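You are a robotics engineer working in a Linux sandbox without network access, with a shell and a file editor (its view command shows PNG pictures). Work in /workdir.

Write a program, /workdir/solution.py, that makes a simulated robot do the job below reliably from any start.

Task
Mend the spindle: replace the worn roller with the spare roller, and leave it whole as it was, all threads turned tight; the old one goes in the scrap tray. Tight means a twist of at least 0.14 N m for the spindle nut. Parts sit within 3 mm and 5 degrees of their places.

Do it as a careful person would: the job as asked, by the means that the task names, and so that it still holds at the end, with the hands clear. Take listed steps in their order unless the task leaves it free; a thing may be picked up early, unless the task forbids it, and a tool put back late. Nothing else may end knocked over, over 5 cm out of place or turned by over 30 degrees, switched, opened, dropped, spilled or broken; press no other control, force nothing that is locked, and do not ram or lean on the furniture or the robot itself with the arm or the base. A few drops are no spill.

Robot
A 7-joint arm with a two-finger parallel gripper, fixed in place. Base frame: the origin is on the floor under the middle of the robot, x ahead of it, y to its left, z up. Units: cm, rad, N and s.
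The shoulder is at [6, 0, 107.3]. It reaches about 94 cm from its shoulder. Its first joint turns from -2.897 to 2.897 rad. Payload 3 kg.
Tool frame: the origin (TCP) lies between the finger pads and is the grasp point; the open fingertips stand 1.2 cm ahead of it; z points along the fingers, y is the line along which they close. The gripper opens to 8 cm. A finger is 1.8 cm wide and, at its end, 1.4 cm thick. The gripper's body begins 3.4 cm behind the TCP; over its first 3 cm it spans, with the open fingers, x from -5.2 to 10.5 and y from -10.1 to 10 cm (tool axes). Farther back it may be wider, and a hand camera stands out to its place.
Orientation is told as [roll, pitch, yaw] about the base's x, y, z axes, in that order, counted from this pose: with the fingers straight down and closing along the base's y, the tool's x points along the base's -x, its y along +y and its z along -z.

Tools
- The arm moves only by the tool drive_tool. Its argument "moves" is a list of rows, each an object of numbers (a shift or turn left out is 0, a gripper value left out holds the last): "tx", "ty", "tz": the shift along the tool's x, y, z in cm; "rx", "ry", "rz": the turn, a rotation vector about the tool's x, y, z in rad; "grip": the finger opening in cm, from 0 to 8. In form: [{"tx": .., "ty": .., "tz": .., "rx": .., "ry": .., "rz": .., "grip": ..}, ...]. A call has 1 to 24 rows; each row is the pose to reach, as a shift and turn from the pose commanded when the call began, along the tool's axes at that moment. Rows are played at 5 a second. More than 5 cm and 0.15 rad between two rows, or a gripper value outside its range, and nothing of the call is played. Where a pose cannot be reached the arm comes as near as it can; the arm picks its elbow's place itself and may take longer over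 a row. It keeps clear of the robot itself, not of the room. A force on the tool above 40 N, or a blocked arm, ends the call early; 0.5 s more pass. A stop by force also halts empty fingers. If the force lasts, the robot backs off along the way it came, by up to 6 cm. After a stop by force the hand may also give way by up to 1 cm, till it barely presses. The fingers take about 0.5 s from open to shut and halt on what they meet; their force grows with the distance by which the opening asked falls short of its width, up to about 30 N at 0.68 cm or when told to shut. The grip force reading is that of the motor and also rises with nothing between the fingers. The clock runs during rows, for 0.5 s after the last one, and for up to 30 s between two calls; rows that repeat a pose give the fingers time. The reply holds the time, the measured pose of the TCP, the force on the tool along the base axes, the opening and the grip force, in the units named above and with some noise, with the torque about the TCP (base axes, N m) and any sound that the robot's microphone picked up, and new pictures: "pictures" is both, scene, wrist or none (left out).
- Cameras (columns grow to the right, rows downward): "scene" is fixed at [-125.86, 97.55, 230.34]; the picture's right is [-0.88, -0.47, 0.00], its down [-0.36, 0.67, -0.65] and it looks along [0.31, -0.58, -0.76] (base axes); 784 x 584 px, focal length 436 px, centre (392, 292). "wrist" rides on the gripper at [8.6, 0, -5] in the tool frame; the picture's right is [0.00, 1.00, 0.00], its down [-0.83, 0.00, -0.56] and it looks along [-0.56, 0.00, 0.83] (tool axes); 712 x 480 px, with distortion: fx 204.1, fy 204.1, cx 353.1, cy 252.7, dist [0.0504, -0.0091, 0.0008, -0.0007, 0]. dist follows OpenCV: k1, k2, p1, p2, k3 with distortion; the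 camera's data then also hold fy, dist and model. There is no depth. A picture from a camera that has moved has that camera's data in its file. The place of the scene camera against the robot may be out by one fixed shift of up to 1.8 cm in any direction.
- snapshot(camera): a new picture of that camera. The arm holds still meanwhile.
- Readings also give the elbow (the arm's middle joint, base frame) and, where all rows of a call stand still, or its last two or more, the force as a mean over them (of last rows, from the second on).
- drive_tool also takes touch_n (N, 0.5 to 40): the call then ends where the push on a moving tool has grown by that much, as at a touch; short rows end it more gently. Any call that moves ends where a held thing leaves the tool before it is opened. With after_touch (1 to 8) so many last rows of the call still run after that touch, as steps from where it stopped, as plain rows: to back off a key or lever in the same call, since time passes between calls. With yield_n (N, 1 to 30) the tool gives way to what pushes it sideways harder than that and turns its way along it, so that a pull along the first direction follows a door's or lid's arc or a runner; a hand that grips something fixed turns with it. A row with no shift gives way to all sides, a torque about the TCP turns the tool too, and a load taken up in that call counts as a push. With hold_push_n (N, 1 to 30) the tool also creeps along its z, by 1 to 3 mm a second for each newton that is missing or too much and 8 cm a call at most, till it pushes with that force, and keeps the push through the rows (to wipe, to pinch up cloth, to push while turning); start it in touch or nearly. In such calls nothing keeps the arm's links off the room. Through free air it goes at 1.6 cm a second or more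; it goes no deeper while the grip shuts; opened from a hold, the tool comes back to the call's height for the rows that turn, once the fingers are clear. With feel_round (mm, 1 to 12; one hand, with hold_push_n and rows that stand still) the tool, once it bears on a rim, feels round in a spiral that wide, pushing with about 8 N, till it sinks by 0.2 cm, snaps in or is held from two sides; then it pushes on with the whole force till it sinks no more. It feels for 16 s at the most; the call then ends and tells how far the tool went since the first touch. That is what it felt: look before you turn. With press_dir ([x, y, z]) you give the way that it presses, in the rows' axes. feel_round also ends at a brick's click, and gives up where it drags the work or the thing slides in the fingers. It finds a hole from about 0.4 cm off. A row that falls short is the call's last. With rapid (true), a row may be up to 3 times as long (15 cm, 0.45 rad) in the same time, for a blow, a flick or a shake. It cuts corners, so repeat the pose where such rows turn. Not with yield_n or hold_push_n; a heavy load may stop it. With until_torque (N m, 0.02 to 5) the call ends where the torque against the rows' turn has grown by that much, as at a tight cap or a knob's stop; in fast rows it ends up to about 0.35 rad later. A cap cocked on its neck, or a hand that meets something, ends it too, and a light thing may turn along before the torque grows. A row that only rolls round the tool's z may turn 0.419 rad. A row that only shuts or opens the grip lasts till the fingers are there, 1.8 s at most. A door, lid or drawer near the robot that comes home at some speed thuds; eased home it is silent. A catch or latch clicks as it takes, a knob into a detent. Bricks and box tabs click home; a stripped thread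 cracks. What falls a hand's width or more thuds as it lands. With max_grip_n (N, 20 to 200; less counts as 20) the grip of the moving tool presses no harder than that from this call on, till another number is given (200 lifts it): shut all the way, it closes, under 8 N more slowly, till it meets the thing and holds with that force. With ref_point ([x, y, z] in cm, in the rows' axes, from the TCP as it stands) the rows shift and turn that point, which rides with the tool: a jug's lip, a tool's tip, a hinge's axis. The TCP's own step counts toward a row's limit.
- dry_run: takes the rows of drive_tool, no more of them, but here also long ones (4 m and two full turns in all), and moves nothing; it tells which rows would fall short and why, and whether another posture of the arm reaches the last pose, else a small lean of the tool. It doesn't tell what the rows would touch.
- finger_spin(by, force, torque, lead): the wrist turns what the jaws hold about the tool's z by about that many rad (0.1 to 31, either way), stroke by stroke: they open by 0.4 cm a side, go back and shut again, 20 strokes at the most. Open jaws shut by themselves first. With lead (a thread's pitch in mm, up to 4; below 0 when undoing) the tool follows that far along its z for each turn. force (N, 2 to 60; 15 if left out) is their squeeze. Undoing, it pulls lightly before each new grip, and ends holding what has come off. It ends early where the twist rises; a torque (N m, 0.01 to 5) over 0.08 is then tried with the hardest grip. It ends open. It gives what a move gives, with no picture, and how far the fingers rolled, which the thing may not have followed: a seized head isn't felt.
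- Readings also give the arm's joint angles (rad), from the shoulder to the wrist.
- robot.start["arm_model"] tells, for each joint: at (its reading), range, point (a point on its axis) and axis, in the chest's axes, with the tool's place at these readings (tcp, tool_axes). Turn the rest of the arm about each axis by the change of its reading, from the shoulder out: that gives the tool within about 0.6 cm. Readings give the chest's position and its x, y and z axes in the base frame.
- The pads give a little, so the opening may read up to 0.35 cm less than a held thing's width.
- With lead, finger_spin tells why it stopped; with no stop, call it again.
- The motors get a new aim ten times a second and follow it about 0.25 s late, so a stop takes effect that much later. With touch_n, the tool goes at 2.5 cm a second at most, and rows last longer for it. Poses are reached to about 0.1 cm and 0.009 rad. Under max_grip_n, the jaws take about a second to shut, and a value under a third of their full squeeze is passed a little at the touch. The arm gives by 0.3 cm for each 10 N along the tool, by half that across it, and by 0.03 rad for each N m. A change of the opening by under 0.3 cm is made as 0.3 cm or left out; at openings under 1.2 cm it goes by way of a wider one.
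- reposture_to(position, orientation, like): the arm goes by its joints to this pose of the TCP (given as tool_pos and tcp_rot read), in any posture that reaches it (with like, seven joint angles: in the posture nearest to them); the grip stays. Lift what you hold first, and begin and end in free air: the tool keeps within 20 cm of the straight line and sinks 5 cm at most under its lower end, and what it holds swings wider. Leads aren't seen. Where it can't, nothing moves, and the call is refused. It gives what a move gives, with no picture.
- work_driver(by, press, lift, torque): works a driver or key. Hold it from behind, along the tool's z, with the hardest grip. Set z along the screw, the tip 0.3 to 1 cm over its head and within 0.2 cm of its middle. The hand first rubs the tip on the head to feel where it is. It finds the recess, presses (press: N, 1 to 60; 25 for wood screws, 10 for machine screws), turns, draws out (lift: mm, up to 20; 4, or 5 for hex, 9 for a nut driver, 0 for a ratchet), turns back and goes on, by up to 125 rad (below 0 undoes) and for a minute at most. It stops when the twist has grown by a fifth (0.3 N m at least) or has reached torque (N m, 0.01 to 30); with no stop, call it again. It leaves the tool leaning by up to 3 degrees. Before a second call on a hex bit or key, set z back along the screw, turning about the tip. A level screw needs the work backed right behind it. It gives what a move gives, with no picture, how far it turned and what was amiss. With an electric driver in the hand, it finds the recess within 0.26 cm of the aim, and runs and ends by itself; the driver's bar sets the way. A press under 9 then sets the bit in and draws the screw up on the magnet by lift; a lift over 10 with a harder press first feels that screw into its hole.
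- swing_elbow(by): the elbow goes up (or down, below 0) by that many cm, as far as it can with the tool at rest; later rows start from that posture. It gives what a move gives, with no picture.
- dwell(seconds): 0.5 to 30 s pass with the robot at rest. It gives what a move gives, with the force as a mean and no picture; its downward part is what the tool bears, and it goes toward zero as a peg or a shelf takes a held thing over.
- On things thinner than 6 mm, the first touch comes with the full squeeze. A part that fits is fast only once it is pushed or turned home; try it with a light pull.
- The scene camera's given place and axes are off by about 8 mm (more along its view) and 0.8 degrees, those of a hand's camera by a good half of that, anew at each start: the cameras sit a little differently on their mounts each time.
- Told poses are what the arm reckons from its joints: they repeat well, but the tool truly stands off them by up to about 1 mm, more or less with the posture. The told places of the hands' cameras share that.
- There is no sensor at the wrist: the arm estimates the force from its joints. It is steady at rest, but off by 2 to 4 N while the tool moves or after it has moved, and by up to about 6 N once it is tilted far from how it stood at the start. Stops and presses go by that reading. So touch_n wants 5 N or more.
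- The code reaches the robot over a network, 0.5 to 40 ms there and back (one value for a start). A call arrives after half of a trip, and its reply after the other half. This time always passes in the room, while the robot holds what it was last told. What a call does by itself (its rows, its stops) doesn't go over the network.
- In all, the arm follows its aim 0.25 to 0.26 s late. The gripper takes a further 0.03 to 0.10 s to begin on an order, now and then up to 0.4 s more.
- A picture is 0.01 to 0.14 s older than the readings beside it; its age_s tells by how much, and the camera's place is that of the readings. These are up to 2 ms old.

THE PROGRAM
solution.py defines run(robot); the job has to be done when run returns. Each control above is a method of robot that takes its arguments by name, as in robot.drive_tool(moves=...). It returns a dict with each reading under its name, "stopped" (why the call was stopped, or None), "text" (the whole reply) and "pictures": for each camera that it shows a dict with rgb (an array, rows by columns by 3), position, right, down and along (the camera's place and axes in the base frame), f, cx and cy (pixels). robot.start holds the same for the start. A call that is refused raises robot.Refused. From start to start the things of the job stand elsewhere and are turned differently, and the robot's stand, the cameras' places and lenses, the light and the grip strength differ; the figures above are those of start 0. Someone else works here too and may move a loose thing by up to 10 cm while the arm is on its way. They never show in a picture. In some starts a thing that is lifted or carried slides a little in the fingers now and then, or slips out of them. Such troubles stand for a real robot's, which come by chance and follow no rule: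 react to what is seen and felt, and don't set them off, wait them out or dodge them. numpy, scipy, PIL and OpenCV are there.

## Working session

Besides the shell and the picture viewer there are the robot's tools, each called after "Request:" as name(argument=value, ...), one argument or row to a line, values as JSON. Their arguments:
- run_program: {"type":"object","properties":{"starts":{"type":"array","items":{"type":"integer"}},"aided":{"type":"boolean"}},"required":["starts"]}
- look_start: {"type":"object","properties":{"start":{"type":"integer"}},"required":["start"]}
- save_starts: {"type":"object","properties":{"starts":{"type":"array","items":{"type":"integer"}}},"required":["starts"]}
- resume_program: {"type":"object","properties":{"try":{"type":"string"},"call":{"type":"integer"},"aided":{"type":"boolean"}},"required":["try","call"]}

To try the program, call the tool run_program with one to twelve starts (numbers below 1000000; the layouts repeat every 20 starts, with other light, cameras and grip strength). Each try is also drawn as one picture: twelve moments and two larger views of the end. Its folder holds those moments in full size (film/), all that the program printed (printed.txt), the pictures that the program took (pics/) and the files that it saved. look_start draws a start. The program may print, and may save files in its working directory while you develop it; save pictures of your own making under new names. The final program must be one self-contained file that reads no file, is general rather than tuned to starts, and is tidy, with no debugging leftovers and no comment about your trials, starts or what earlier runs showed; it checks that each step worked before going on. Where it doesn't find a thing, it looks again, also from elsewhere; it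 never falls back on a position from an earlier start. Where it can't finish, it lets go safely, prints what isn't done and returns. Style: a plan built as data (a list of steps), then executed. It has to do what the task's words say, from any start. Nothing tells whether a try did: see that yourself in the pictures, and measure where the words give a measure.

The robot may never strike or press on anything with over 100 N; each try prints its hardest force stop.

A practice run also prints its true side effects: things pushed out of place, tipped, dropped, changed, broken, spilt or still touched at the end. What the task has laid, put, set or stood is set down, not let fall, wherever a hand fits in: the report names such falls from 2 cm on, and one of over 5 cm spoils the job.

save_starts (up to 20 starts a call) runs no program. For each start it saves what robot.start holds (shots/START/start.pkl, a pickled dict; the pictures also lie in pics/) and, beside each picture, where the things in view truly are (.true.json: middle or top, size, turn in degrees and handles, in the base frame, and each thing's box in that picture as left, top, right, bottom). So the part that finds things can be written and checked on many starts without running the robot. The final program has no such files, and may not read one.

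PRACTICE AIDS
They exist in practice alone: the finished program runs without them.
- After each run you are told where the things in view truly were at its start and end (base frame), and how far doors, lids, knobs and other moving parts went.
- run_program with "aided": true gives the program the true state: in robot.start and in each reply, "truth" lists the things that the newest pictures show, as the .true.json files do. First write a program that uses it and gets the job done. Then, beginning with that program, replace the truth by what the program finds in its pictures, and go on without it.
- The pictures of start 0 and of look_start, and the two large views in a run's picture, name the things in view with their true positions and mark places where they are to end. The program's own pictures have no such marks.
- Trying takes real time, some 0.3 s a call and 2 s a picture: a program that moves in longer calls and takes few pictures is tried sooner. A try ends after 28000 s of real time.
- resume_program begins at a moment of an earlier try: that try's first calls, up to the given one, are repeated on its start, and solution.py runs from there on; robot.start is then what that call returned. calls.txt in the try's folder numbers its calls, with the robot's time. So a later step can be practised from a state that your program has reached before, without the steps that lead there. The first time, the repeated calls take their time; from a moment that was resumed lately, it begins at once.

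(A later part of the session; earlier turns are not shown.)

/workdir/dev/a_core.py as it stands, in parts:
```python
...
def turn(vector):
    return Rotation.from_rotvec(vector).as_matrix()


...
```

Request:
run_program(
  starts=[0,2,4,6,7,9,11,13,15,16],
  aided=true,
)

```text
start 0: the program ran to its end; ended at 28 s after 26 calls; force stops 0; side effects: none; picture: runs/010_start0/film.png
truly, at the start (base frame, cm): rubber roller middle [42.6, 35.5, 79.3], turned -45.0 degrees; nylon spacer middle [42.6, 35.5, 81.6], turned -45.0 degrees; spare roller middle [51.5, 26.6, 75.7], turned -125.0 degrees; nylon spacer middle [42.6, 35.5, 86.2], turned -45.0 degrees; rubber roller middle [42.6, 35.5, 88.5], turned -45.0 degrees; steel collar middle [42.6, 35.5, 90.7], turned -45.0 degrees; bronze bush middle [42.6, 35.5, 91.8], turned -45.0 degrees; spindle nut middle [42.6, 35.5, 93.1], turned -45.0 degrees; worn roller middle [42.6, 35.5, 83.9], turned -45.0 degrees; scrap tray top [32.0, 46.1, 74.4], turned -45.0 degrees; jotter middle [59.5, 3.7, 74.8], turned -42.0 degrees
truly, at the end (base frame, cm): rubber roller middle [42.6, 35.5, 79.3], turned -45.0 degrees; spare roller middle [51.5, 26.6, 75.7], turned -125.0 degrees; rubber roller middle [42.6, 35.5, 88.5], turned -45.0 degrees; spindle nut middle [42.6, 35.5, 93.1], turned -45.0 degrees; worn roller middle [42.6, 35.5, 83.9], turned -45.0 degrees; scrap tray top [32.0, 46.1, 74.4], turned -45.0 degrees; scrap tray middle [32.0, 46.1, 75.5], turned -45.0 degrees; leaflet middle [63.4, 47.7, 87.3], turned -53.0 degrees
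1.8 [ 0.   -0.07 -0.01] [ 7.680e-01 -9.900e-02  2.000e-03  2.222e+00  2.000e-03  1.018e+00
 -9.000e-03]
3.0 [ 0.    0.04 -0.03] [ 0.716  0.012  0.056  2.313 -0.005  0.82   1.37 ]
2.5 [0.   0.01 0.05] [ 0.614  0.098  0.047  2.215 -0.007  0.834  0.154]
2.5 [-0.06  0.02 -0.02] [ 0.703 -0.103  0.155  2.466  0.021  0.775 -0.771]
2.8 [ 0.   -0.02  0.03] [ 6.720e-01  2.600e-02  9.900e-02  2.325e+00 -2.000e-03  7.890e-01
 -2.089e+00]
2.5 [ 0.03  0.05 -0.02] [ 0.684 -0.084  0.211  2.515 -1.012  0.379 -1.618]
2.7 [-0.1   0.04 -0.06] [ 0.75   0.059  0.37   2.304 -0.784  1.258 -0.752]
1.5 [-0.02 -0.01  0.05] [ 0.67  -0.026  0.302  2.459 -1.155  0.819 -1.011]
1.5 [-0.02  0.01 -0.01] [ 0.82  -0.234  0.209  2.436 -0.705  0.894 -1.389]

start 2: the program ran to its end; ended at 31 s after 26 calls; force stops 0; side effects: none; picture: runs/010_start2/film.png
truly, at the start (base frame, cm): rubber roller middle [0.0, 70.2, 79.3], turned 0.0 degrees; spare roller middle [10.5, 75.7, 75.7], turned 52.0 degrees; rubber roller middle [0.0, 70.2, 88.5], turned 0.0 degrees; spindle nut middle [0.0, 70.2, 93.1], turned 0.0 degrees; worn roller middle [0.0, 70.2, 83.9], turned 0.0 degrees; scrap tray top [-0.9, 59.4, 74.4], turned -162.0 degrees; jotter middle [34.5, 59.7, 74.8], turned 3.0 degrees
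truly, at the end (base frame, cm): rubber roller middle [0.0, 70.2, 79.3], turned 0.0 degrees; spare roller middle [10.5, 75.7, 75.7], turned 52.0 degrees; rubber roller middle [0.0, 70.2, 88.5], turned 0.0 degrees; spindle nut middle [0.0, 70.2, 93.1], turned 0.0 degrees; worn roller middle [0.0, 70.2, 83.9], turned 0.0 degrees; scrap tray top [-0.9, 59.4, 74.4], turned -162.0 degrees; scrap tray middle [-0.9, 59.4, 75.5], turned -162.0 degrees
2.9 [-0.03 -0.06  0.  ] [ 1.665  0.506 -0.01   1.389  0.003  1.244 -0.003]
3.0 [0.01 0.01 0.05] [ 1.826  0.579 -0.215  1.494  0.133  1.086  1.288]
2.5 [ 0.02  0.05 -0.01] [ 1.588  0.681 -0.016  1.325  0.009  1.14   0.171]
2.6 [-0.01 -0.01 -0.05] [ 1.557  0.443  0.183  1.721 -0.096  0.988 -0.721]
2.7 [ 0.06 -0.01  0.03] [ 1.379  0.606  0.351  1.504 -0.223  1.072 -1.97 ]
3.4 [0.   0.12 0.04] [ 1.571  0.426  0.222  1.848 -0.902  0.534 -1.829]
2.7 [ 0.02 -0.01 -0.05] [ 1.859  0.56   0.068  1.578 -0.796  1.368 -0.958]
1.6 [-0.02 -0.05 -0.03] [ 1.745  0.469  0.075  1.784 -1.075  0.897 -1.225]
1.3 [ 0.05 -0.03  0.05] [ 1.677  0.323  0.194  1.758 -0.761  1.004 -1.489]

start 4: the program ran to its end; ended at 30 s after 26 calls; force stops 0; side effects: none; picture: runs/010_start4/film.png
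truly, at the start (base frame, cm): rubber roller middle [63.8, 42.6, 79.3], turned -45.0 degrees; spare roller middle [68.0, 49.4, 75.7], turned 29.0 degrees; rubber roller middle [63.8, 42.6, 88.5], turned -45.0 degrees; steel collar middle [63.8, 42.6, 90.7], turned -45.0 degrees; bronze bush middle [63.8, 42.6, 91.8], turned -45.0 degrees; spindle nut middle [63.8, 42.6, 93.1], turned -45.0 degrees; worn roller middle [63.8, 42.6, 83.9], turned -45.0 degrees; scrap tray top [53.2, 53.2, 74.4], turned -45.0 degrees
truly, at the end (base frame, cm): rubber roller middle [63.8, 42.6, 79.3], turned -45.0 degrees; spare roller middle [68.0, 49.4, 75.7], turned 29.0 degrees; rubber roller middle [63.8, 42.6, 88.5], turned -45.0 degrees; spindle nut middle [63.8, 42.6, 93.1], turned -45.0 degrees; worn roller middle [63.8, 42.6, 83.9], turned -45.0 degrees; scrap tray top [53.2, 53.2, 74.4], turned -45.0 degrees; scrap tray middle [53.2, 53.2, 75.5], turned -45.0 degrees; leaflet middle [93.7, 55.2, 87.3], turned -48.0 degrees
truly, parts that move: brown mailer left inner wall turns from 90 (shut) to 0 (open) degrees: 0 at the start, 0 to 0 on the way, 0 at the end
3.1 [ 0.   -0.02  0.02] [ 0.616  0.564  0.028  1.299 -0.019  1.281  0.012]
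3.0 [-0.04  0.1  -0.05] [ 0.757  0.623 -0.162  1.417  0.113  1.11   1.295]
2.6 [-0.02  0.01  0.01] [ 0.546  0.731  0.014  1.239 -0.005  1.173  0.176]
2.6 [ 0.01  0.02 -0.02] [ 0.529  0.483  0.195  1.662 -0.11   1.005 -0.721]
2.8 [-0.02  0.03 -0.01] [ 0.351  0.661  0.377  1.422 -0.258  1.11  -1.955]
2.7 [ 0.02 -0.01  0.08] [ 0.534  0.461  0.244  1.796 -0.901  0.557 -1.848]
2.8 [-0.05  0.01 -0.03] [ 0.822  0.609  0.091  1.503 -0.806  1.401 -0.969]
1.6 [0.02 0.   0.  ] [ 0.705  0.506  0.093  1.728 -1.068  0.899 -1.25 ]
1.4 [ 0.03 -0.06 -0.08] [ 0.653  0.367  0.201  1.7   -0.77   1.021 -1.491]

start 6: the program ran to its end; ended at 29 s after 26 calls; force stops 0; side effects: none; picture: runs/010_start6/film.png
truly, at the start (base frame, cm): rubber roller middle [20.0, 70.2, 79.3], turned 0.0 degrees; nylon spacer middle [20.0, 70.2, 81.6], turned 0.0 degrees; spare roller middle [9.0, 71.4, 75.7], turned -105.0 degrees; nylon spacer middle [20.0, 70.2, 86.2], turned 0.0 degrees; rubber roller middle [20.0, 70.2, 88.5], turned 0.0 degrees; steel collar middle [20.0, 70.2, 90.7], turned 0.0 degrees; bronze bush middle [20.0, 70.2, 91.8], turned 0.0 degrees; spindle nut middle [20.0, 70.2, 93.1], turned 0.0 degrees; worn roller middle [20.0, 70.2, 83.9], turned 0.0 degrees; scrap tray top [36.7, 72.5, 74.4], turned 154.0 degrees
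truly, at the end (base frame, cm): rubber roller middle [20.0, 70.2, 79.3], turned 0.0 degrees; spare roller middle [9.0, 71.4, 75.7], turned -105.0 degrees; rubber roller middle [20.0, 70.2, 88.5], turned 0.0 degrees; spindle nut middle [20.0, 70.2, 93.1], turned 0.0 degrees; worn roller middle [20.0, 70.2, 83.9], turned 0.0 degrees; scrap tray top [36.7, 72.5, 74.4], turned 154.0 degrees; scrap tray middle [36.7, 72.5, 75.5], turned 154.0 degrees
truly, parts that move: brown mailer left inner wall turns from 90 (shut) to 0 (open) degrees: 0 at the start, 0 to 0 on the way, 0 at the end
2.4 [-0.03  0.01 -0.05] [ 1.353  0.553  0.03   1.316 -0.016  1.271  0.009]
2.9 [ 0.03 -0.02  0.11] [ 1.487  0.611 -0.148  1.431  0.094  1.107  1.309]
2.6 [ 0.03 -0.05 -0.06] [ 1.29   0.724  0.009  1.251 -0.01   1.171  0.178]
2.5 [0.   0.06 0.  ] [ 1.251  0.48   0.211  1.667 -0.108  1.007 -0.716]
2.8 [-0.04 -0.04  0.08] [ 1.066  0.654  0.407  1.438 -0.276  1.105 -1.948]
2.5 [-0.02  0.02  0.03] [ 1.278  0.456  0.237  1.805 -0.906  0.55  -1.841]
2.8 [-0.07 -0.01 -0.01] [ 1.55   0.6    0.103  1.513 -0.81   1.4   -0.969]
1.5 [0.02 0.06 0.04] [ 1.431  0.503  0.11   1.731 -1.08   0.913 -1.248]
1.4 [ 0.08 -0.06 -0.12] [ 1.372  0.36   0.225  1.714 -0.789  1.019 -1.482]

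start 7: the program ran to its end; ended at 30 s after 26 calls; force stops 0; side effects: none; picture: runs/010_start7/film.png
truly, at the start (base frame, cm): rubber roller middle [53.2, -60.3, 79.3], turned -135.0 degrees; nylon spacer middle [53.2, -60.3, 81.6], turned -135.0 degrees; spare roller middle [45.8, -55.4, 75.7], turned -160.0 degrees; nylon spacer middle [53.2, -60.3, 86.2], turned -135.0 degrees; rubber roller middle [53.2, -60.3, 88.5], turned -135.0 degrees; steel collar middle [53.2, -60.3, 90.7], turned -135.0 degrees; bronze bush middle [53.2, -60.3, 91.8], turned -135.0 degrees; spindle nut middle [53.2, -60.3, 93.1], turned -135.0 degrees; worn roller middle [53.2, -60.3, 83.9], turned -135.0 degrees; scrap tray top [63.8, -49.7, 74.4], turned -135.0 degrees
truly, at the end (base frame, cm): rubber roller middle [53.2, -60.3, 79.3], turned -135.0 degrees; spare roller middle [45.8, -55.4, 75.7], turned -160.0 degrees; rubber roller middle [53.2, -60.3, 88.5], turned -135.0 degrees; spindle nut middle [53.2, -60.3, 93.1], turned -135.0 degrees; worn roller middle [53.2, -60.3, 83.9], turned -135.0 degrees; scrap tray top [63.8, -49.7, 74.4], turned -135.0 degrees; scrap tray middle [63.8, -49.7, 75.5], turned -135.0 degrees
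truly, parts that move: brown mailer left inner wall turns from 90 (shut) to 0 (open) degrees: 0 at the start, 0 to 0 on the way, 0 at the end
3.0 [-0.05  0.01 -0.01] [-0.915  0.819  0.012  0.873 -0.007  1.456  0.002]
3.1 [ 0.03 -0.01  0.03] [-0.785  0.833 -0.202  1.066  0.157  1.258  1.295]
2.6 [ 0.03 -0.03 -0.05] [-0.958  1.028 -0.052  0.719  0.045  1.393  0.168]
2.6 [ 0.03 -0.02  0.01] [-0.944  0.637  0.124  1.401 -0.086  1.105 -0.744]
2.8 [-0.04  0.01 -0.09] [-1.079  0.846  0.286  1.082 -0.23   1.243 -1.993]
2.6 [0.   0.01 0.  ] [-0.937  0.592  0.176  1.59  -0.803  0.593 -1.955]
2.9 [0.06 0.05 0.03] [-0.62   0.78  -0.063  1.225 -0.714  1.44  -1.089]
1.7 [-0.02 -0.    0.07] [-0.717  0.644 -0.059  1.513 -0.941  0.902 -1.361]
1.4 [-0.04  0.   -0.06] [-0.759  0.511  0.045  1.478 -0.691  1.047 -1.585]

start 9: the program ran to its end; ended at 30 s after 26 calls; force stops 0; side effects: none; picture: runs/010_start9/film.png
truly, at the start (base frame, cm): rubber roller middle [20.0, 70.2, 79.3], turned 0.0 degrees; spare roller middle [10.7, 70.9, 75.7], turned -131.0 degrees; rubber roller middle [20.0, 70.2, 88.5], turned 0.0 degrees; spindle nut middle [20.0, 70.2, 93.1], turned 0.0 degrees; worn roller middle [20.0, 70.2, 83.9], turned 0.0 degrees; scrap tray top [21.8, 59.9, 74.4], turned -88.0 degrees
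truly, at the end (base frame, cm): rubber roller middle [20.0, 70.2, 79.3], turned 0.0 degrees; spare roller middle [10.7, 70.9, 75.7], turned -131.0 degrees; rubber roller middle [20.0, 70.2, 88.5], turned 0.0 degrees; spindle nut middle [20.0, 70.2, 93.1], turned 0.0 degrees; worn roller middle [20.0, 70.2, 83.9], turned 0.0 degrees; scrap tray top [21.8, 59.9, 74.4], turned -88.0 degrees; scrap tray middle [21.8, 59.9, 75.5], turned -88.0 degrees; leaflet middle [28.9, 102.0, 87.3], turned -7.0 degrees
truly, parts that move: brown mailer left inner wall turns from 90 (shut) to 0 (open) degrees: 0 at the start, 0 to 0 on the way, 0 at the end
3.1 [ 0.   -0.01  0.03] [ 1.361  0.553  0.016  1.316 -0.007  1.271  0.002]
3.0 [ 0.02 -0.04 -0.05] [ 1.525  0.616 -0.199  1.435  0.131  1.105  1.293]
2.6 [-0.05  0.06 -0.01] [ 1.3    0.728 -0.005  1.243  0.002  1.178  0.171]
2.6 [-0.03 -0.05  0.03] [ 1.278  0.473  0.183  1.674 -0.106  1.002 -0.714]
2.8 [ 0.03  0.02 -0.04] [ 1.084  0.656  0.384  1.431 -0.26   1.108 -1.955]
3.3 [0.11 0.07 0.06] [ 1.29   0.454  0.22   1.806 -0.897  0.541 -1.847]
2.8 [-0.03 -0.04 -0.07] [ 1.562  0.599  0.087  1.518 -0.806  1.393 -0.965]
1.6 [-0.06 -0.03 -0.07] [ 1.482  0.499  0.051  1.738 -1.052  0.89  -1.25 ]
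1.6 [ 0.12 -0.01  0.05] [ 1.417  0.356  0.168  1.71  -0.754  1.011 -1.503]

start 11: the program ran to its end; ended at 29 s after 26 calls; force stops 0; side effects: none; picture: runs/010_start11/film.png
truly, at the start (base frame, cm): rubber roller middle [28.4, 56.7, 79.3], turned -45.0 degrees; spare roller middle [26.7, 70.8, 75.7], turned 58.0 degrees; rubber roller middle [28.4, 56.7, 88.5], turned -45.0 degrees; steel collar middle [28.4, 56.7, 90.7], turned -45.0 degrees; bronze bush middle [28.4, 56.7, 91.8], turned -45.0 degrees; spindle nut middle [28.4, 56.7, 93.1], turned -45.0 degrees; worn roller middle [28.4, 56.7, 83.9], turned -45.0 degrees; scrap tray top [17.8, 67.3, 74.4], turned -45.0 degrees
truly, at the end (base frame, cm): rubber roller middle [28.4, 56.7, 79.3], turned -45.0 degrees; spare roller middle [26.7, 70.8, 75.7], turned 58.0 degrees; rubber roller middle [28.4, 56.7, 88.5], turned -45.0 degrees; spindle nut middle [28.4, 56.7, 93.1], turned -45.0 degrees; worn roller middle [28.4, 56.7, 83.9], turned -45.0 degrees; scrap tray top [17.8, 67.3, 74.4], turned -45.0 degrees; scrap tray middle [17.8, 67.3, 75.5], turned -45.0 degrees
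truly, parts that move: brown mailer left inner wall turns from 90 (shut) to 0 (open) degrees: 0 at the start, 0 to 0 on the way, 0 at the end; brown mailer left wall top turns from 90 (shut) to 0 (open) degrees: 0 at the start, 0 to 0 on the way, 0 at the end; brown mailer left front ear turns from 90 (shut) to 0 (open) degrees: -0 at the start, -0 to -0 on the way, -0 at the end; brown mailer left outer wall turns from 90 (shut) to 0 (open) degrees: -0 at the start, -0 to -0 on the way, -0 at the end
2.4 [-0.09  0.01 -0.02] [ 1.237  0.197 -0.044  1.848  0.009  1.1   -0.007]
3.7 [0.09 0.02 0.05] [ 1.319  0.281 -0.133  1.948  0.042  0.909  1.326]
2.5 [ 0.1  -0.03  0.  ] [ 1.141  0.37  -0.044  1.826  0.021  0.948  0.152]
2.5 [0.04 0.07 0.05] [ 1.107  0.175  0.162  2.114 -0.038  0.857 -0.749]
2.8 [-0.03 -0.03 -0.04] [ 0.977  0.302  0.232  1.953 -0.089  0.897 -2.033]
2.8 [-0.02  0.02  0.  ] [ 1.168  0.175  0.145  2.199 -0.977  0.433 -1.688]
2.7 [ 0.01 -0.01 -0.02] [ 1.337  0.307  0.162  1.967 -0.813  1.309 -0.834]
1.5 [-0.    0.02  0.03] [ 1.236  0.229  0.136  2.133 -1.14   0.857 -1.096]
1.4 [ 0.05 -0.05 -0.06] [ 1.208  0.052  0.208  2.119 -0.757  0.927 -1.419]

start 13: the program ran to its end; ended at 31 s after 26 calls; force stops 0; side effects: none; picture: runs/010_start13/film.png
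truly, at the start (base frame, cm): rubber roller middle [60.2, 50.0, 79.3], turned -90.0 degrees; nylon spacer middle [60.2, 50.0, 81.6], turned -90.0 degrees; spare roller middle [50.4, 36.0, 75.7], turned 131.0 degrees; nylon spacer middle [60.2, 50.0, 86.2], turned -90.0 degrees; rubber roller middle [60.2, 50.0, 88.5], turned -90.0 degrees; steel collar middle [60.2, 50.0, 90.7], turned -90.0 degrees; bronze bush middle [60.2, 50.0, 91.8], turned -90.0 degrees; spindle nut middle [60.2, 50.0, 93.1], turned -90.0 degrees; worn roller middle [60.2, 50.0, 83.9], turned -90.0 degrees; scrap tray top [60.2, 65.0, 74.4], turned -90.0 degrees; brown mailer left front ear middle [47.6, -2.4, 74.1], turned to -0.0 degrees (shut 90.0, open 0.0); jotter middle [49.7, 15.5, 74.8], turned -87.0 degrees; brown mailer left wall top middle [56.6, 2.2, 74.1], turned to 0.0 degrees (shut 90.0, open 0.0); brown mailer left outer wall middle [56.7, -1.4, 74.1], turned to -0.0 degrees (shut 90.0, open 0.0); brown mailer front wall middle [47.5, -14.5, 74.1], turned to 0.0 degrees (shut 90.0, open 0.0); brown mailer left inner wall middle [56.6, 5.7, 74.1], turned to 0.0 degrees (shut 90.0, open 0.0)
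truly, at the end (base frame, cm): spare roller middle [50.4, 36.0, 75.7], turned 131.0 degrees; rubber roller middle [60.2, 50.0, 88.5], turned -90.0 degrees; spindle nut middle [60.2, 50.0, 93.1], turned -90.0 degrees; scrap tray top [60.2, 65.0, 74.4], turned -90.0 degrees; scrap tray middle [60.2, 65.0, 75.5], turned -90.0 degrees; leaflet middle [82.5, 44.5, 87.3], turned -81.0 degrees
truly, parts that move: brown mailer left front ear turns from 90 (shut) to 0 (open) degrees: -0 at the start, -0 to -0 on the way, -0 at the end; brown mailer left wall top turns from 90 (shut) to 0 (open) degrees: 0 at the start, 0 to 0 on the way, 0 at the end; brown mailer left outer wall turns from 90 (shut) to 0 (open) degrees: -0 at the start, -0 to -0 on the way, -0 at the end; brown mailer front wall turns from 90 (shut) to 0 (open) degrees: 0 at the start, 0 to 0 on the way, 0 at the end; brown mailer left inner wall turns from 90 (shut) to 0 (open) degrees: 0 at the start, 0 to 0 on the way, 0 at the end; brown mailer right front ear turns from 90 (shut) to 0 (open) degrees: -0 at the start, -0 to -0 on the way, -0 at the end; brown mailer right outer wall turns from 90 (shut) to 0 (open) degrees: -0 at the start, -0 to -0 on the way, -0 at the end; brown mailer right wall top turns from 90 (shut) to 0 (open) degrees: 0 at the start, 0 to 0 on the way, 0 at the end
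3.2 [0.   0.01 0.04] [ 0.761  0.648 -0.026  1.162  0.021  1.33  -0.012]
3.0 [-0.02  0.01 -0.06] [ 0.899  0.703 -0.22   1.29   0.154  1.168  1.29 ]
2.5 [ 0.02 -0.03  0.  ] [ 0.688  0.826 -0.033  1.073  0.026  1.246  0.166]
3.3 [-0.   -0.03 -0.02] [ 0.653  0.543  0.183  1.562 -0.11   1.045 -0.721]
3.5 [-0.03  0.07  0.01] [ 0.489  0.733  0.37   1.299 -0.276  1.161 -1.957]
2.5 [ 0.04 -0.05 -0.04] [ 0.684  0.511  0.202  1.717 -0.86   0.565 -1.89 ]
3.5 [ 0.04 -0.03  0.02] [ 0.972  0.663  0.03   1.414 -0.78   1.4   -1.016]
1.6 [0.01 0.03 0.01] [ 0.864  0.562  0.037  1.639 -1.026  0.911 -1.288]
1.4 [ 0.   -0.1  -0.09] [ 0.803  0.419  0.154  1.62  -0.749  1.026 -1.525]

start 15: the program ran to its end; ended at 29 s after 26 calls; force stops 0; side effects: none; picture: runs/010_start15/film.png
truly, at the start (base frame, cm): rubber roller middle [75.2, -5.0, 79.3], turned -90.0 degrees; spare roller middle [76.6, -27.7, 75.7], turned -154.0 degrees; nylon spacer middle [75.2, -5.0, 86.2], turned -90.0 degrees; rubber roller middle [75.2, -5.0, 88.5], turned -90.0 degrees; steel collar middle [75.2, -5.0, 90.7], turned -90.0 degrees; bronze bush middle [75.2, -5.0, 91.8], turned -90.0 degrees; spindle nut middle [75.2, -5.0, 93.1], turned -90.0 degrees; worn roller middle [75.2, -5.0, 83.9], turned -90.0 degrees; scrap tray top [75.2, 10.0, 74.4], turned -90.0 degrees
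truly, at the end (base frame, cm): rubber roller middle [75.2, -5.0, 79.3], turned -90.0 degrees; spare roller middle [76.6, -27.7, 75.7], turned -154.0 degrees; rubber roller middle [75.2, -5.0, 88.5], turned -90.0 degrees; spindle nut middle [75.2, -5.0, 93.1], turned -90.0 degrees; worn roller middle [75.2, -5.0, 83.9], turned -90.0 degrees; scrap tray top [75.2, 10.0, 74.4], turned -90.0 degrees; scrap tray middle [75.2, 10.0, 75.5], turned -90.0 degrees
2.8 [ 0.03 -0.01  0.  ] [-0.08   0.469  0.009  1.445 -0.003  1.225  0.002]
3.0 [-0.07 -0.04  0.07] [ 0.082  0.539 -0.19   1.553  0.108  1.063  1.293]
2.5 [-0.03 -0.02  0.01] [-0.134  0.635 -0.026  1.4    0.019  1.107  0.166]
2.6 [-0.07 -0.02 -0.06] [-0.169  0.405  0.178  1.782 -0.089  0.956 -0.724]
2.7 [0.06 0.01 0.01] [-0.353  0.571  0.344  1.56  -0.206  1.047 -1.974]
2.6 [-0.03 -0.03 -0.04] [-0.138  0.393  0.195  1.897 -0.908  0.513 -1.817]
2.7 [-0.06  0.03  0.01] [ 0.138  0.529  0.063  1.627 -0.794  1.36  -0.944]
1.6 [ 0.02 -0.   -0.01] [ 0.038  0.443  0.051  1.822 -1.068  0.885 -1.222]
1.3 [-0.06  0.   -0.05] [-0.007  0.288  0.145  1.808 -0.752  0.984 -1.487]

start 16: the program ran to its end; ended at 35 s after 27 calls; force stops 0; side effects: none; picture: runs/010_start16/film.png
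truly, at the start (base frame, cm): rubber roller middle [53.2, 60.2, 79.3], turned -45.0 degrees; spare roller middle [55.9, 42.3, 75.7], turned -66.0 degrees; rubber roller middle [53.2, 60.2, 88.5], turned -45.0 degrees; steel collar middle [53.2, 60.2, 90.7], turned -45.0 degrees; bronze bush middle [53.2, 60.2, 91.8], turned -45.0 degrees; spindle nut middle [53.2, 60.2, 93.1], turned -45.0 degrees; worn roller middle [53.2, 60.2, 83.9], turned -45.0 degrees; scrap tray top [42.6, 70.9, 74.4], turned -45.0 degrees
truly, at the end (base frame, cm): rubber roller middle [53.2, 60.2, 79.3], turned -45.0 degrees; spare roller middle [55.9, 42.3, 75.7], turned -66.0 degrees; rubber roller middle [53.2, 60.2, 88.5], turned -45.0 degrees; spindle nut middle [53.2, 60.2, 93.1], turned -45.0 degrees; worn roller middle [53.2, 60.2, 83.9], turned -45.0 degrees; scrap tray top [42.6, 70.9, 74.4], turned -45.0 degrees; scrap tray middle [42.6, 70.9, 75.5], turned -45.0 degrees; leaflet middle [79.1, 79.8, 87.3], turned -45.0 degrees
3.7 [-0.04  0.   -0.01] [ 0.887  0.801  0.038  0.902 -0.028  1.435  0.01 ]
2.9 [ 0.07 -0.03  0.03] [ 0.995  0.824 -0.148  1.075  0.115  1.251  1.311]
2.6 [-0.01 -0.03  0.01] [ 0.826  1.014  0.017  0.742 -0.017  1.386  0.187]
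2.5 [ 0.05 -0.    0.1 ] [ 0.822  0.644  0.185  1.395 -0.122  1.119 -0.726]
2.7 [-0.02 -0.02 -0.01] [ 0.684  0.857  0.37   1.084 -0.295  1.251 -1.97 ]
2.5 [-0.02  0.03 -0.03] [ 0.824  0.599  0.241  1.588 -0.859  0.613 -1.929]
2.8 [-0.05  0.01  0.01] [ 1.15   0.771  0.002  1.236 -0.756  1.445 -1.07 ]
1.5 [-0.07  0.02  0.  ] [ 1.033  0.641  0.023  1.515 -0.986  0.92  -1.347]
1.4 [ 0.08 -0.01 -0.11] [ 0.979  0.513  0.14   1.478 -0.742  1.063 -1.56 ]
```

```bash
cd /workdir; cat > dev/b_view.py <<'EOF'


# -------------------------------------------------------------------------------- the pictures

class View:
    """A picture of the hand camera. `mount` holds the shift and turn that correct its told pose."""

    def __init__(self, picture, mount, tool_pos, tool_rot):
        self.told_pos = np.array(picture["position"], float)
        self.told_rot = Rotation.from_matrix(np.column_stack(
            [picture["right"], picture["down"], picture["along"]])).as_matrix()
        self.focal = np.array([picture["f"], picture.get("fy", picture["f"])])
        self.centre = np.array([picture["cx"], picture["cy"]]) - 0.5
        self.lens = np.array(picture.get("dist", np.zeros(5)), float)
        self.tool_pos, self.tool_rot = tool_pos, tool_rot
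        self.rgb = np.asarray(picture["rgb"])[..., :3].astype(np.float32)
        self.log = np.log(self.rgb + 0.2 * np.median(self.rgb) + 4).astype(np.float32)
        smooth = cv2.GaussianBlur(self.log, (0, 0), 0.7)
        self.slope = [cv2.Scharr(smooth, -1, 1 - i, i) / 32 for i in (0, 1)]
        self.set_mount(mount)

    def set_mount(self, mount):
        self.pos = self.told_pos + self.told_rot @ mount[:3]
        self.rot = self.told_rot @ turn(mount[3:])

    def project(self, points):
        local = (points - self.pos) @ self.rot
        x, y = np.moveaxis(local[..., :2] / np.maximum(local[..., 2:], 1e-3), -1, 0)
        k1, k2, p1, p2, k3 = self.lens
        r2 = np.minimum(x * x + y * y, 4.5)
        gain = 1 + r2 * (k1 + r2 * (k2 + r2 * k3))
        return np.stack([x * gain + 2 * p1 * x * y + p2 * (r2 + 2 * x * x),
                         y * gain + 2 * p2 * x * y + p1 * (r2 + 2 * y * y)], -1) * self.focal + self.centre

    def rays(self, pixels):
        matrix = np.array([[self.focal[0], 0, self.centre[0]], [0, self.focal[1], self.centre[1]], [0, 0, 1]])
        flat = cv2.undistortPoints(np.asarray(pixels, float).reshape(-1, 1, 2), matrix, self.lens)[:, 0]
        rays = np.column_stack([flat, np.ones(len(flat))]) @ self.rot.T
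        return rays / np.linalg.norm(rays, axis=1, keepdims=True)

    def inside(self, pixels, border=3):
        size = np.array(self.rgb.shape[1::-1])
        return np.all((pixels > border) & (pixels < size - 1 - border), axis=-1)

    @staticmethod
    def sample(image, pixels):
        flat = np.clip(pixels, -9, 9999).reshape(-1, 2).astype(np.float32)
        padded = np.vstack([flat, np.zeros((-len(flat) % 1024, 2), np.float32)]).reshape(-1, 1024, 2)
        values = cv2.remap(image, padded, None, cv2.INTER_CUBIC, borderMode=cv2.BORDER_REPLICATE)
        return values.reshape(-1, *image.shape[2:])[:len(flat)].reshape(*pixels.shape[:-1], *image.shape[2:])

    def colour(self, points):
        return self.sample(self.log, self.project(points))
EOF
cat > dev/util.py <<'EOF'
import pickle,glob,sys,json,time
np.set_printoptions(suppress=True,precision=3,linewidth=200)
def mkview(e,mount=np.zeros(6)):
    p=dict(e['pic']); p['rgb']=cv2.imdecode(p['rgb'],-1); return View(p,mount,e['pos'],e['rot'])
def load(d): return pickle.load(open(d+'/log.pkl','rb'))
def crop(v,P,half=40,size=160,pts=None,text=None):
    c=v.project(np.array(P)); s=size/(2*half)
    M=np.array([[s,0,size/2-s*c[0]],[0,s,size/2-s*c[1]]])
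    im=cv2.warpAffine(v.rgb[:,:,::-1].astype(np.uint8),M,(size,size),flags=cv2.INTER_CUBIC)
    if pts is not None:
        for q in (v.project(pts).reshape(-1,2)-c)*s+size/2:
            x,y=np.round(q).astype(int)
            if 0<=x<size and 0<=y<size: im[y,x]=(0,255,0)
    if text: cv2.putText(im,text,(2,11),0,0.38,(0,255,255),1)
    return im
def sheet(ims,cols,path='/tmp/m.png'):
    ims=list(ims)
    while len(ims)%cols: ims.append(np.zeros_like(ims[0]))
    cv2.imwrite(path,np.vstack([np.hstack(ims[i:i+cols]) for i in range(0,len(ims),cols)]))
EOF
cat > dev/x.sh <<'EOF'
#!/bin/bash
# run a dev script with the library in front of it
cd /workdir; cat dev/[a-e]_*.py dev/util.py - > /tmp/x_$$.py; python3 /tmp/x_$$.py "$@"
EOF
chmod +x dev/x.sh; dev/x.sh <<'EOF'
ims=[]
for d in sorted(glob.glob('runs/010_*')):
    D=load(d)
    for e in D['log'][4:]:
        v=mkview(e); dist=np.linalg.norm(D['n']-v.pos)
        ims.append(crop(v,D['n'],half=560/dist,size=150,text=d[-2:]))
sheet(ims,9)
EOF
```

```text
(no output)
```

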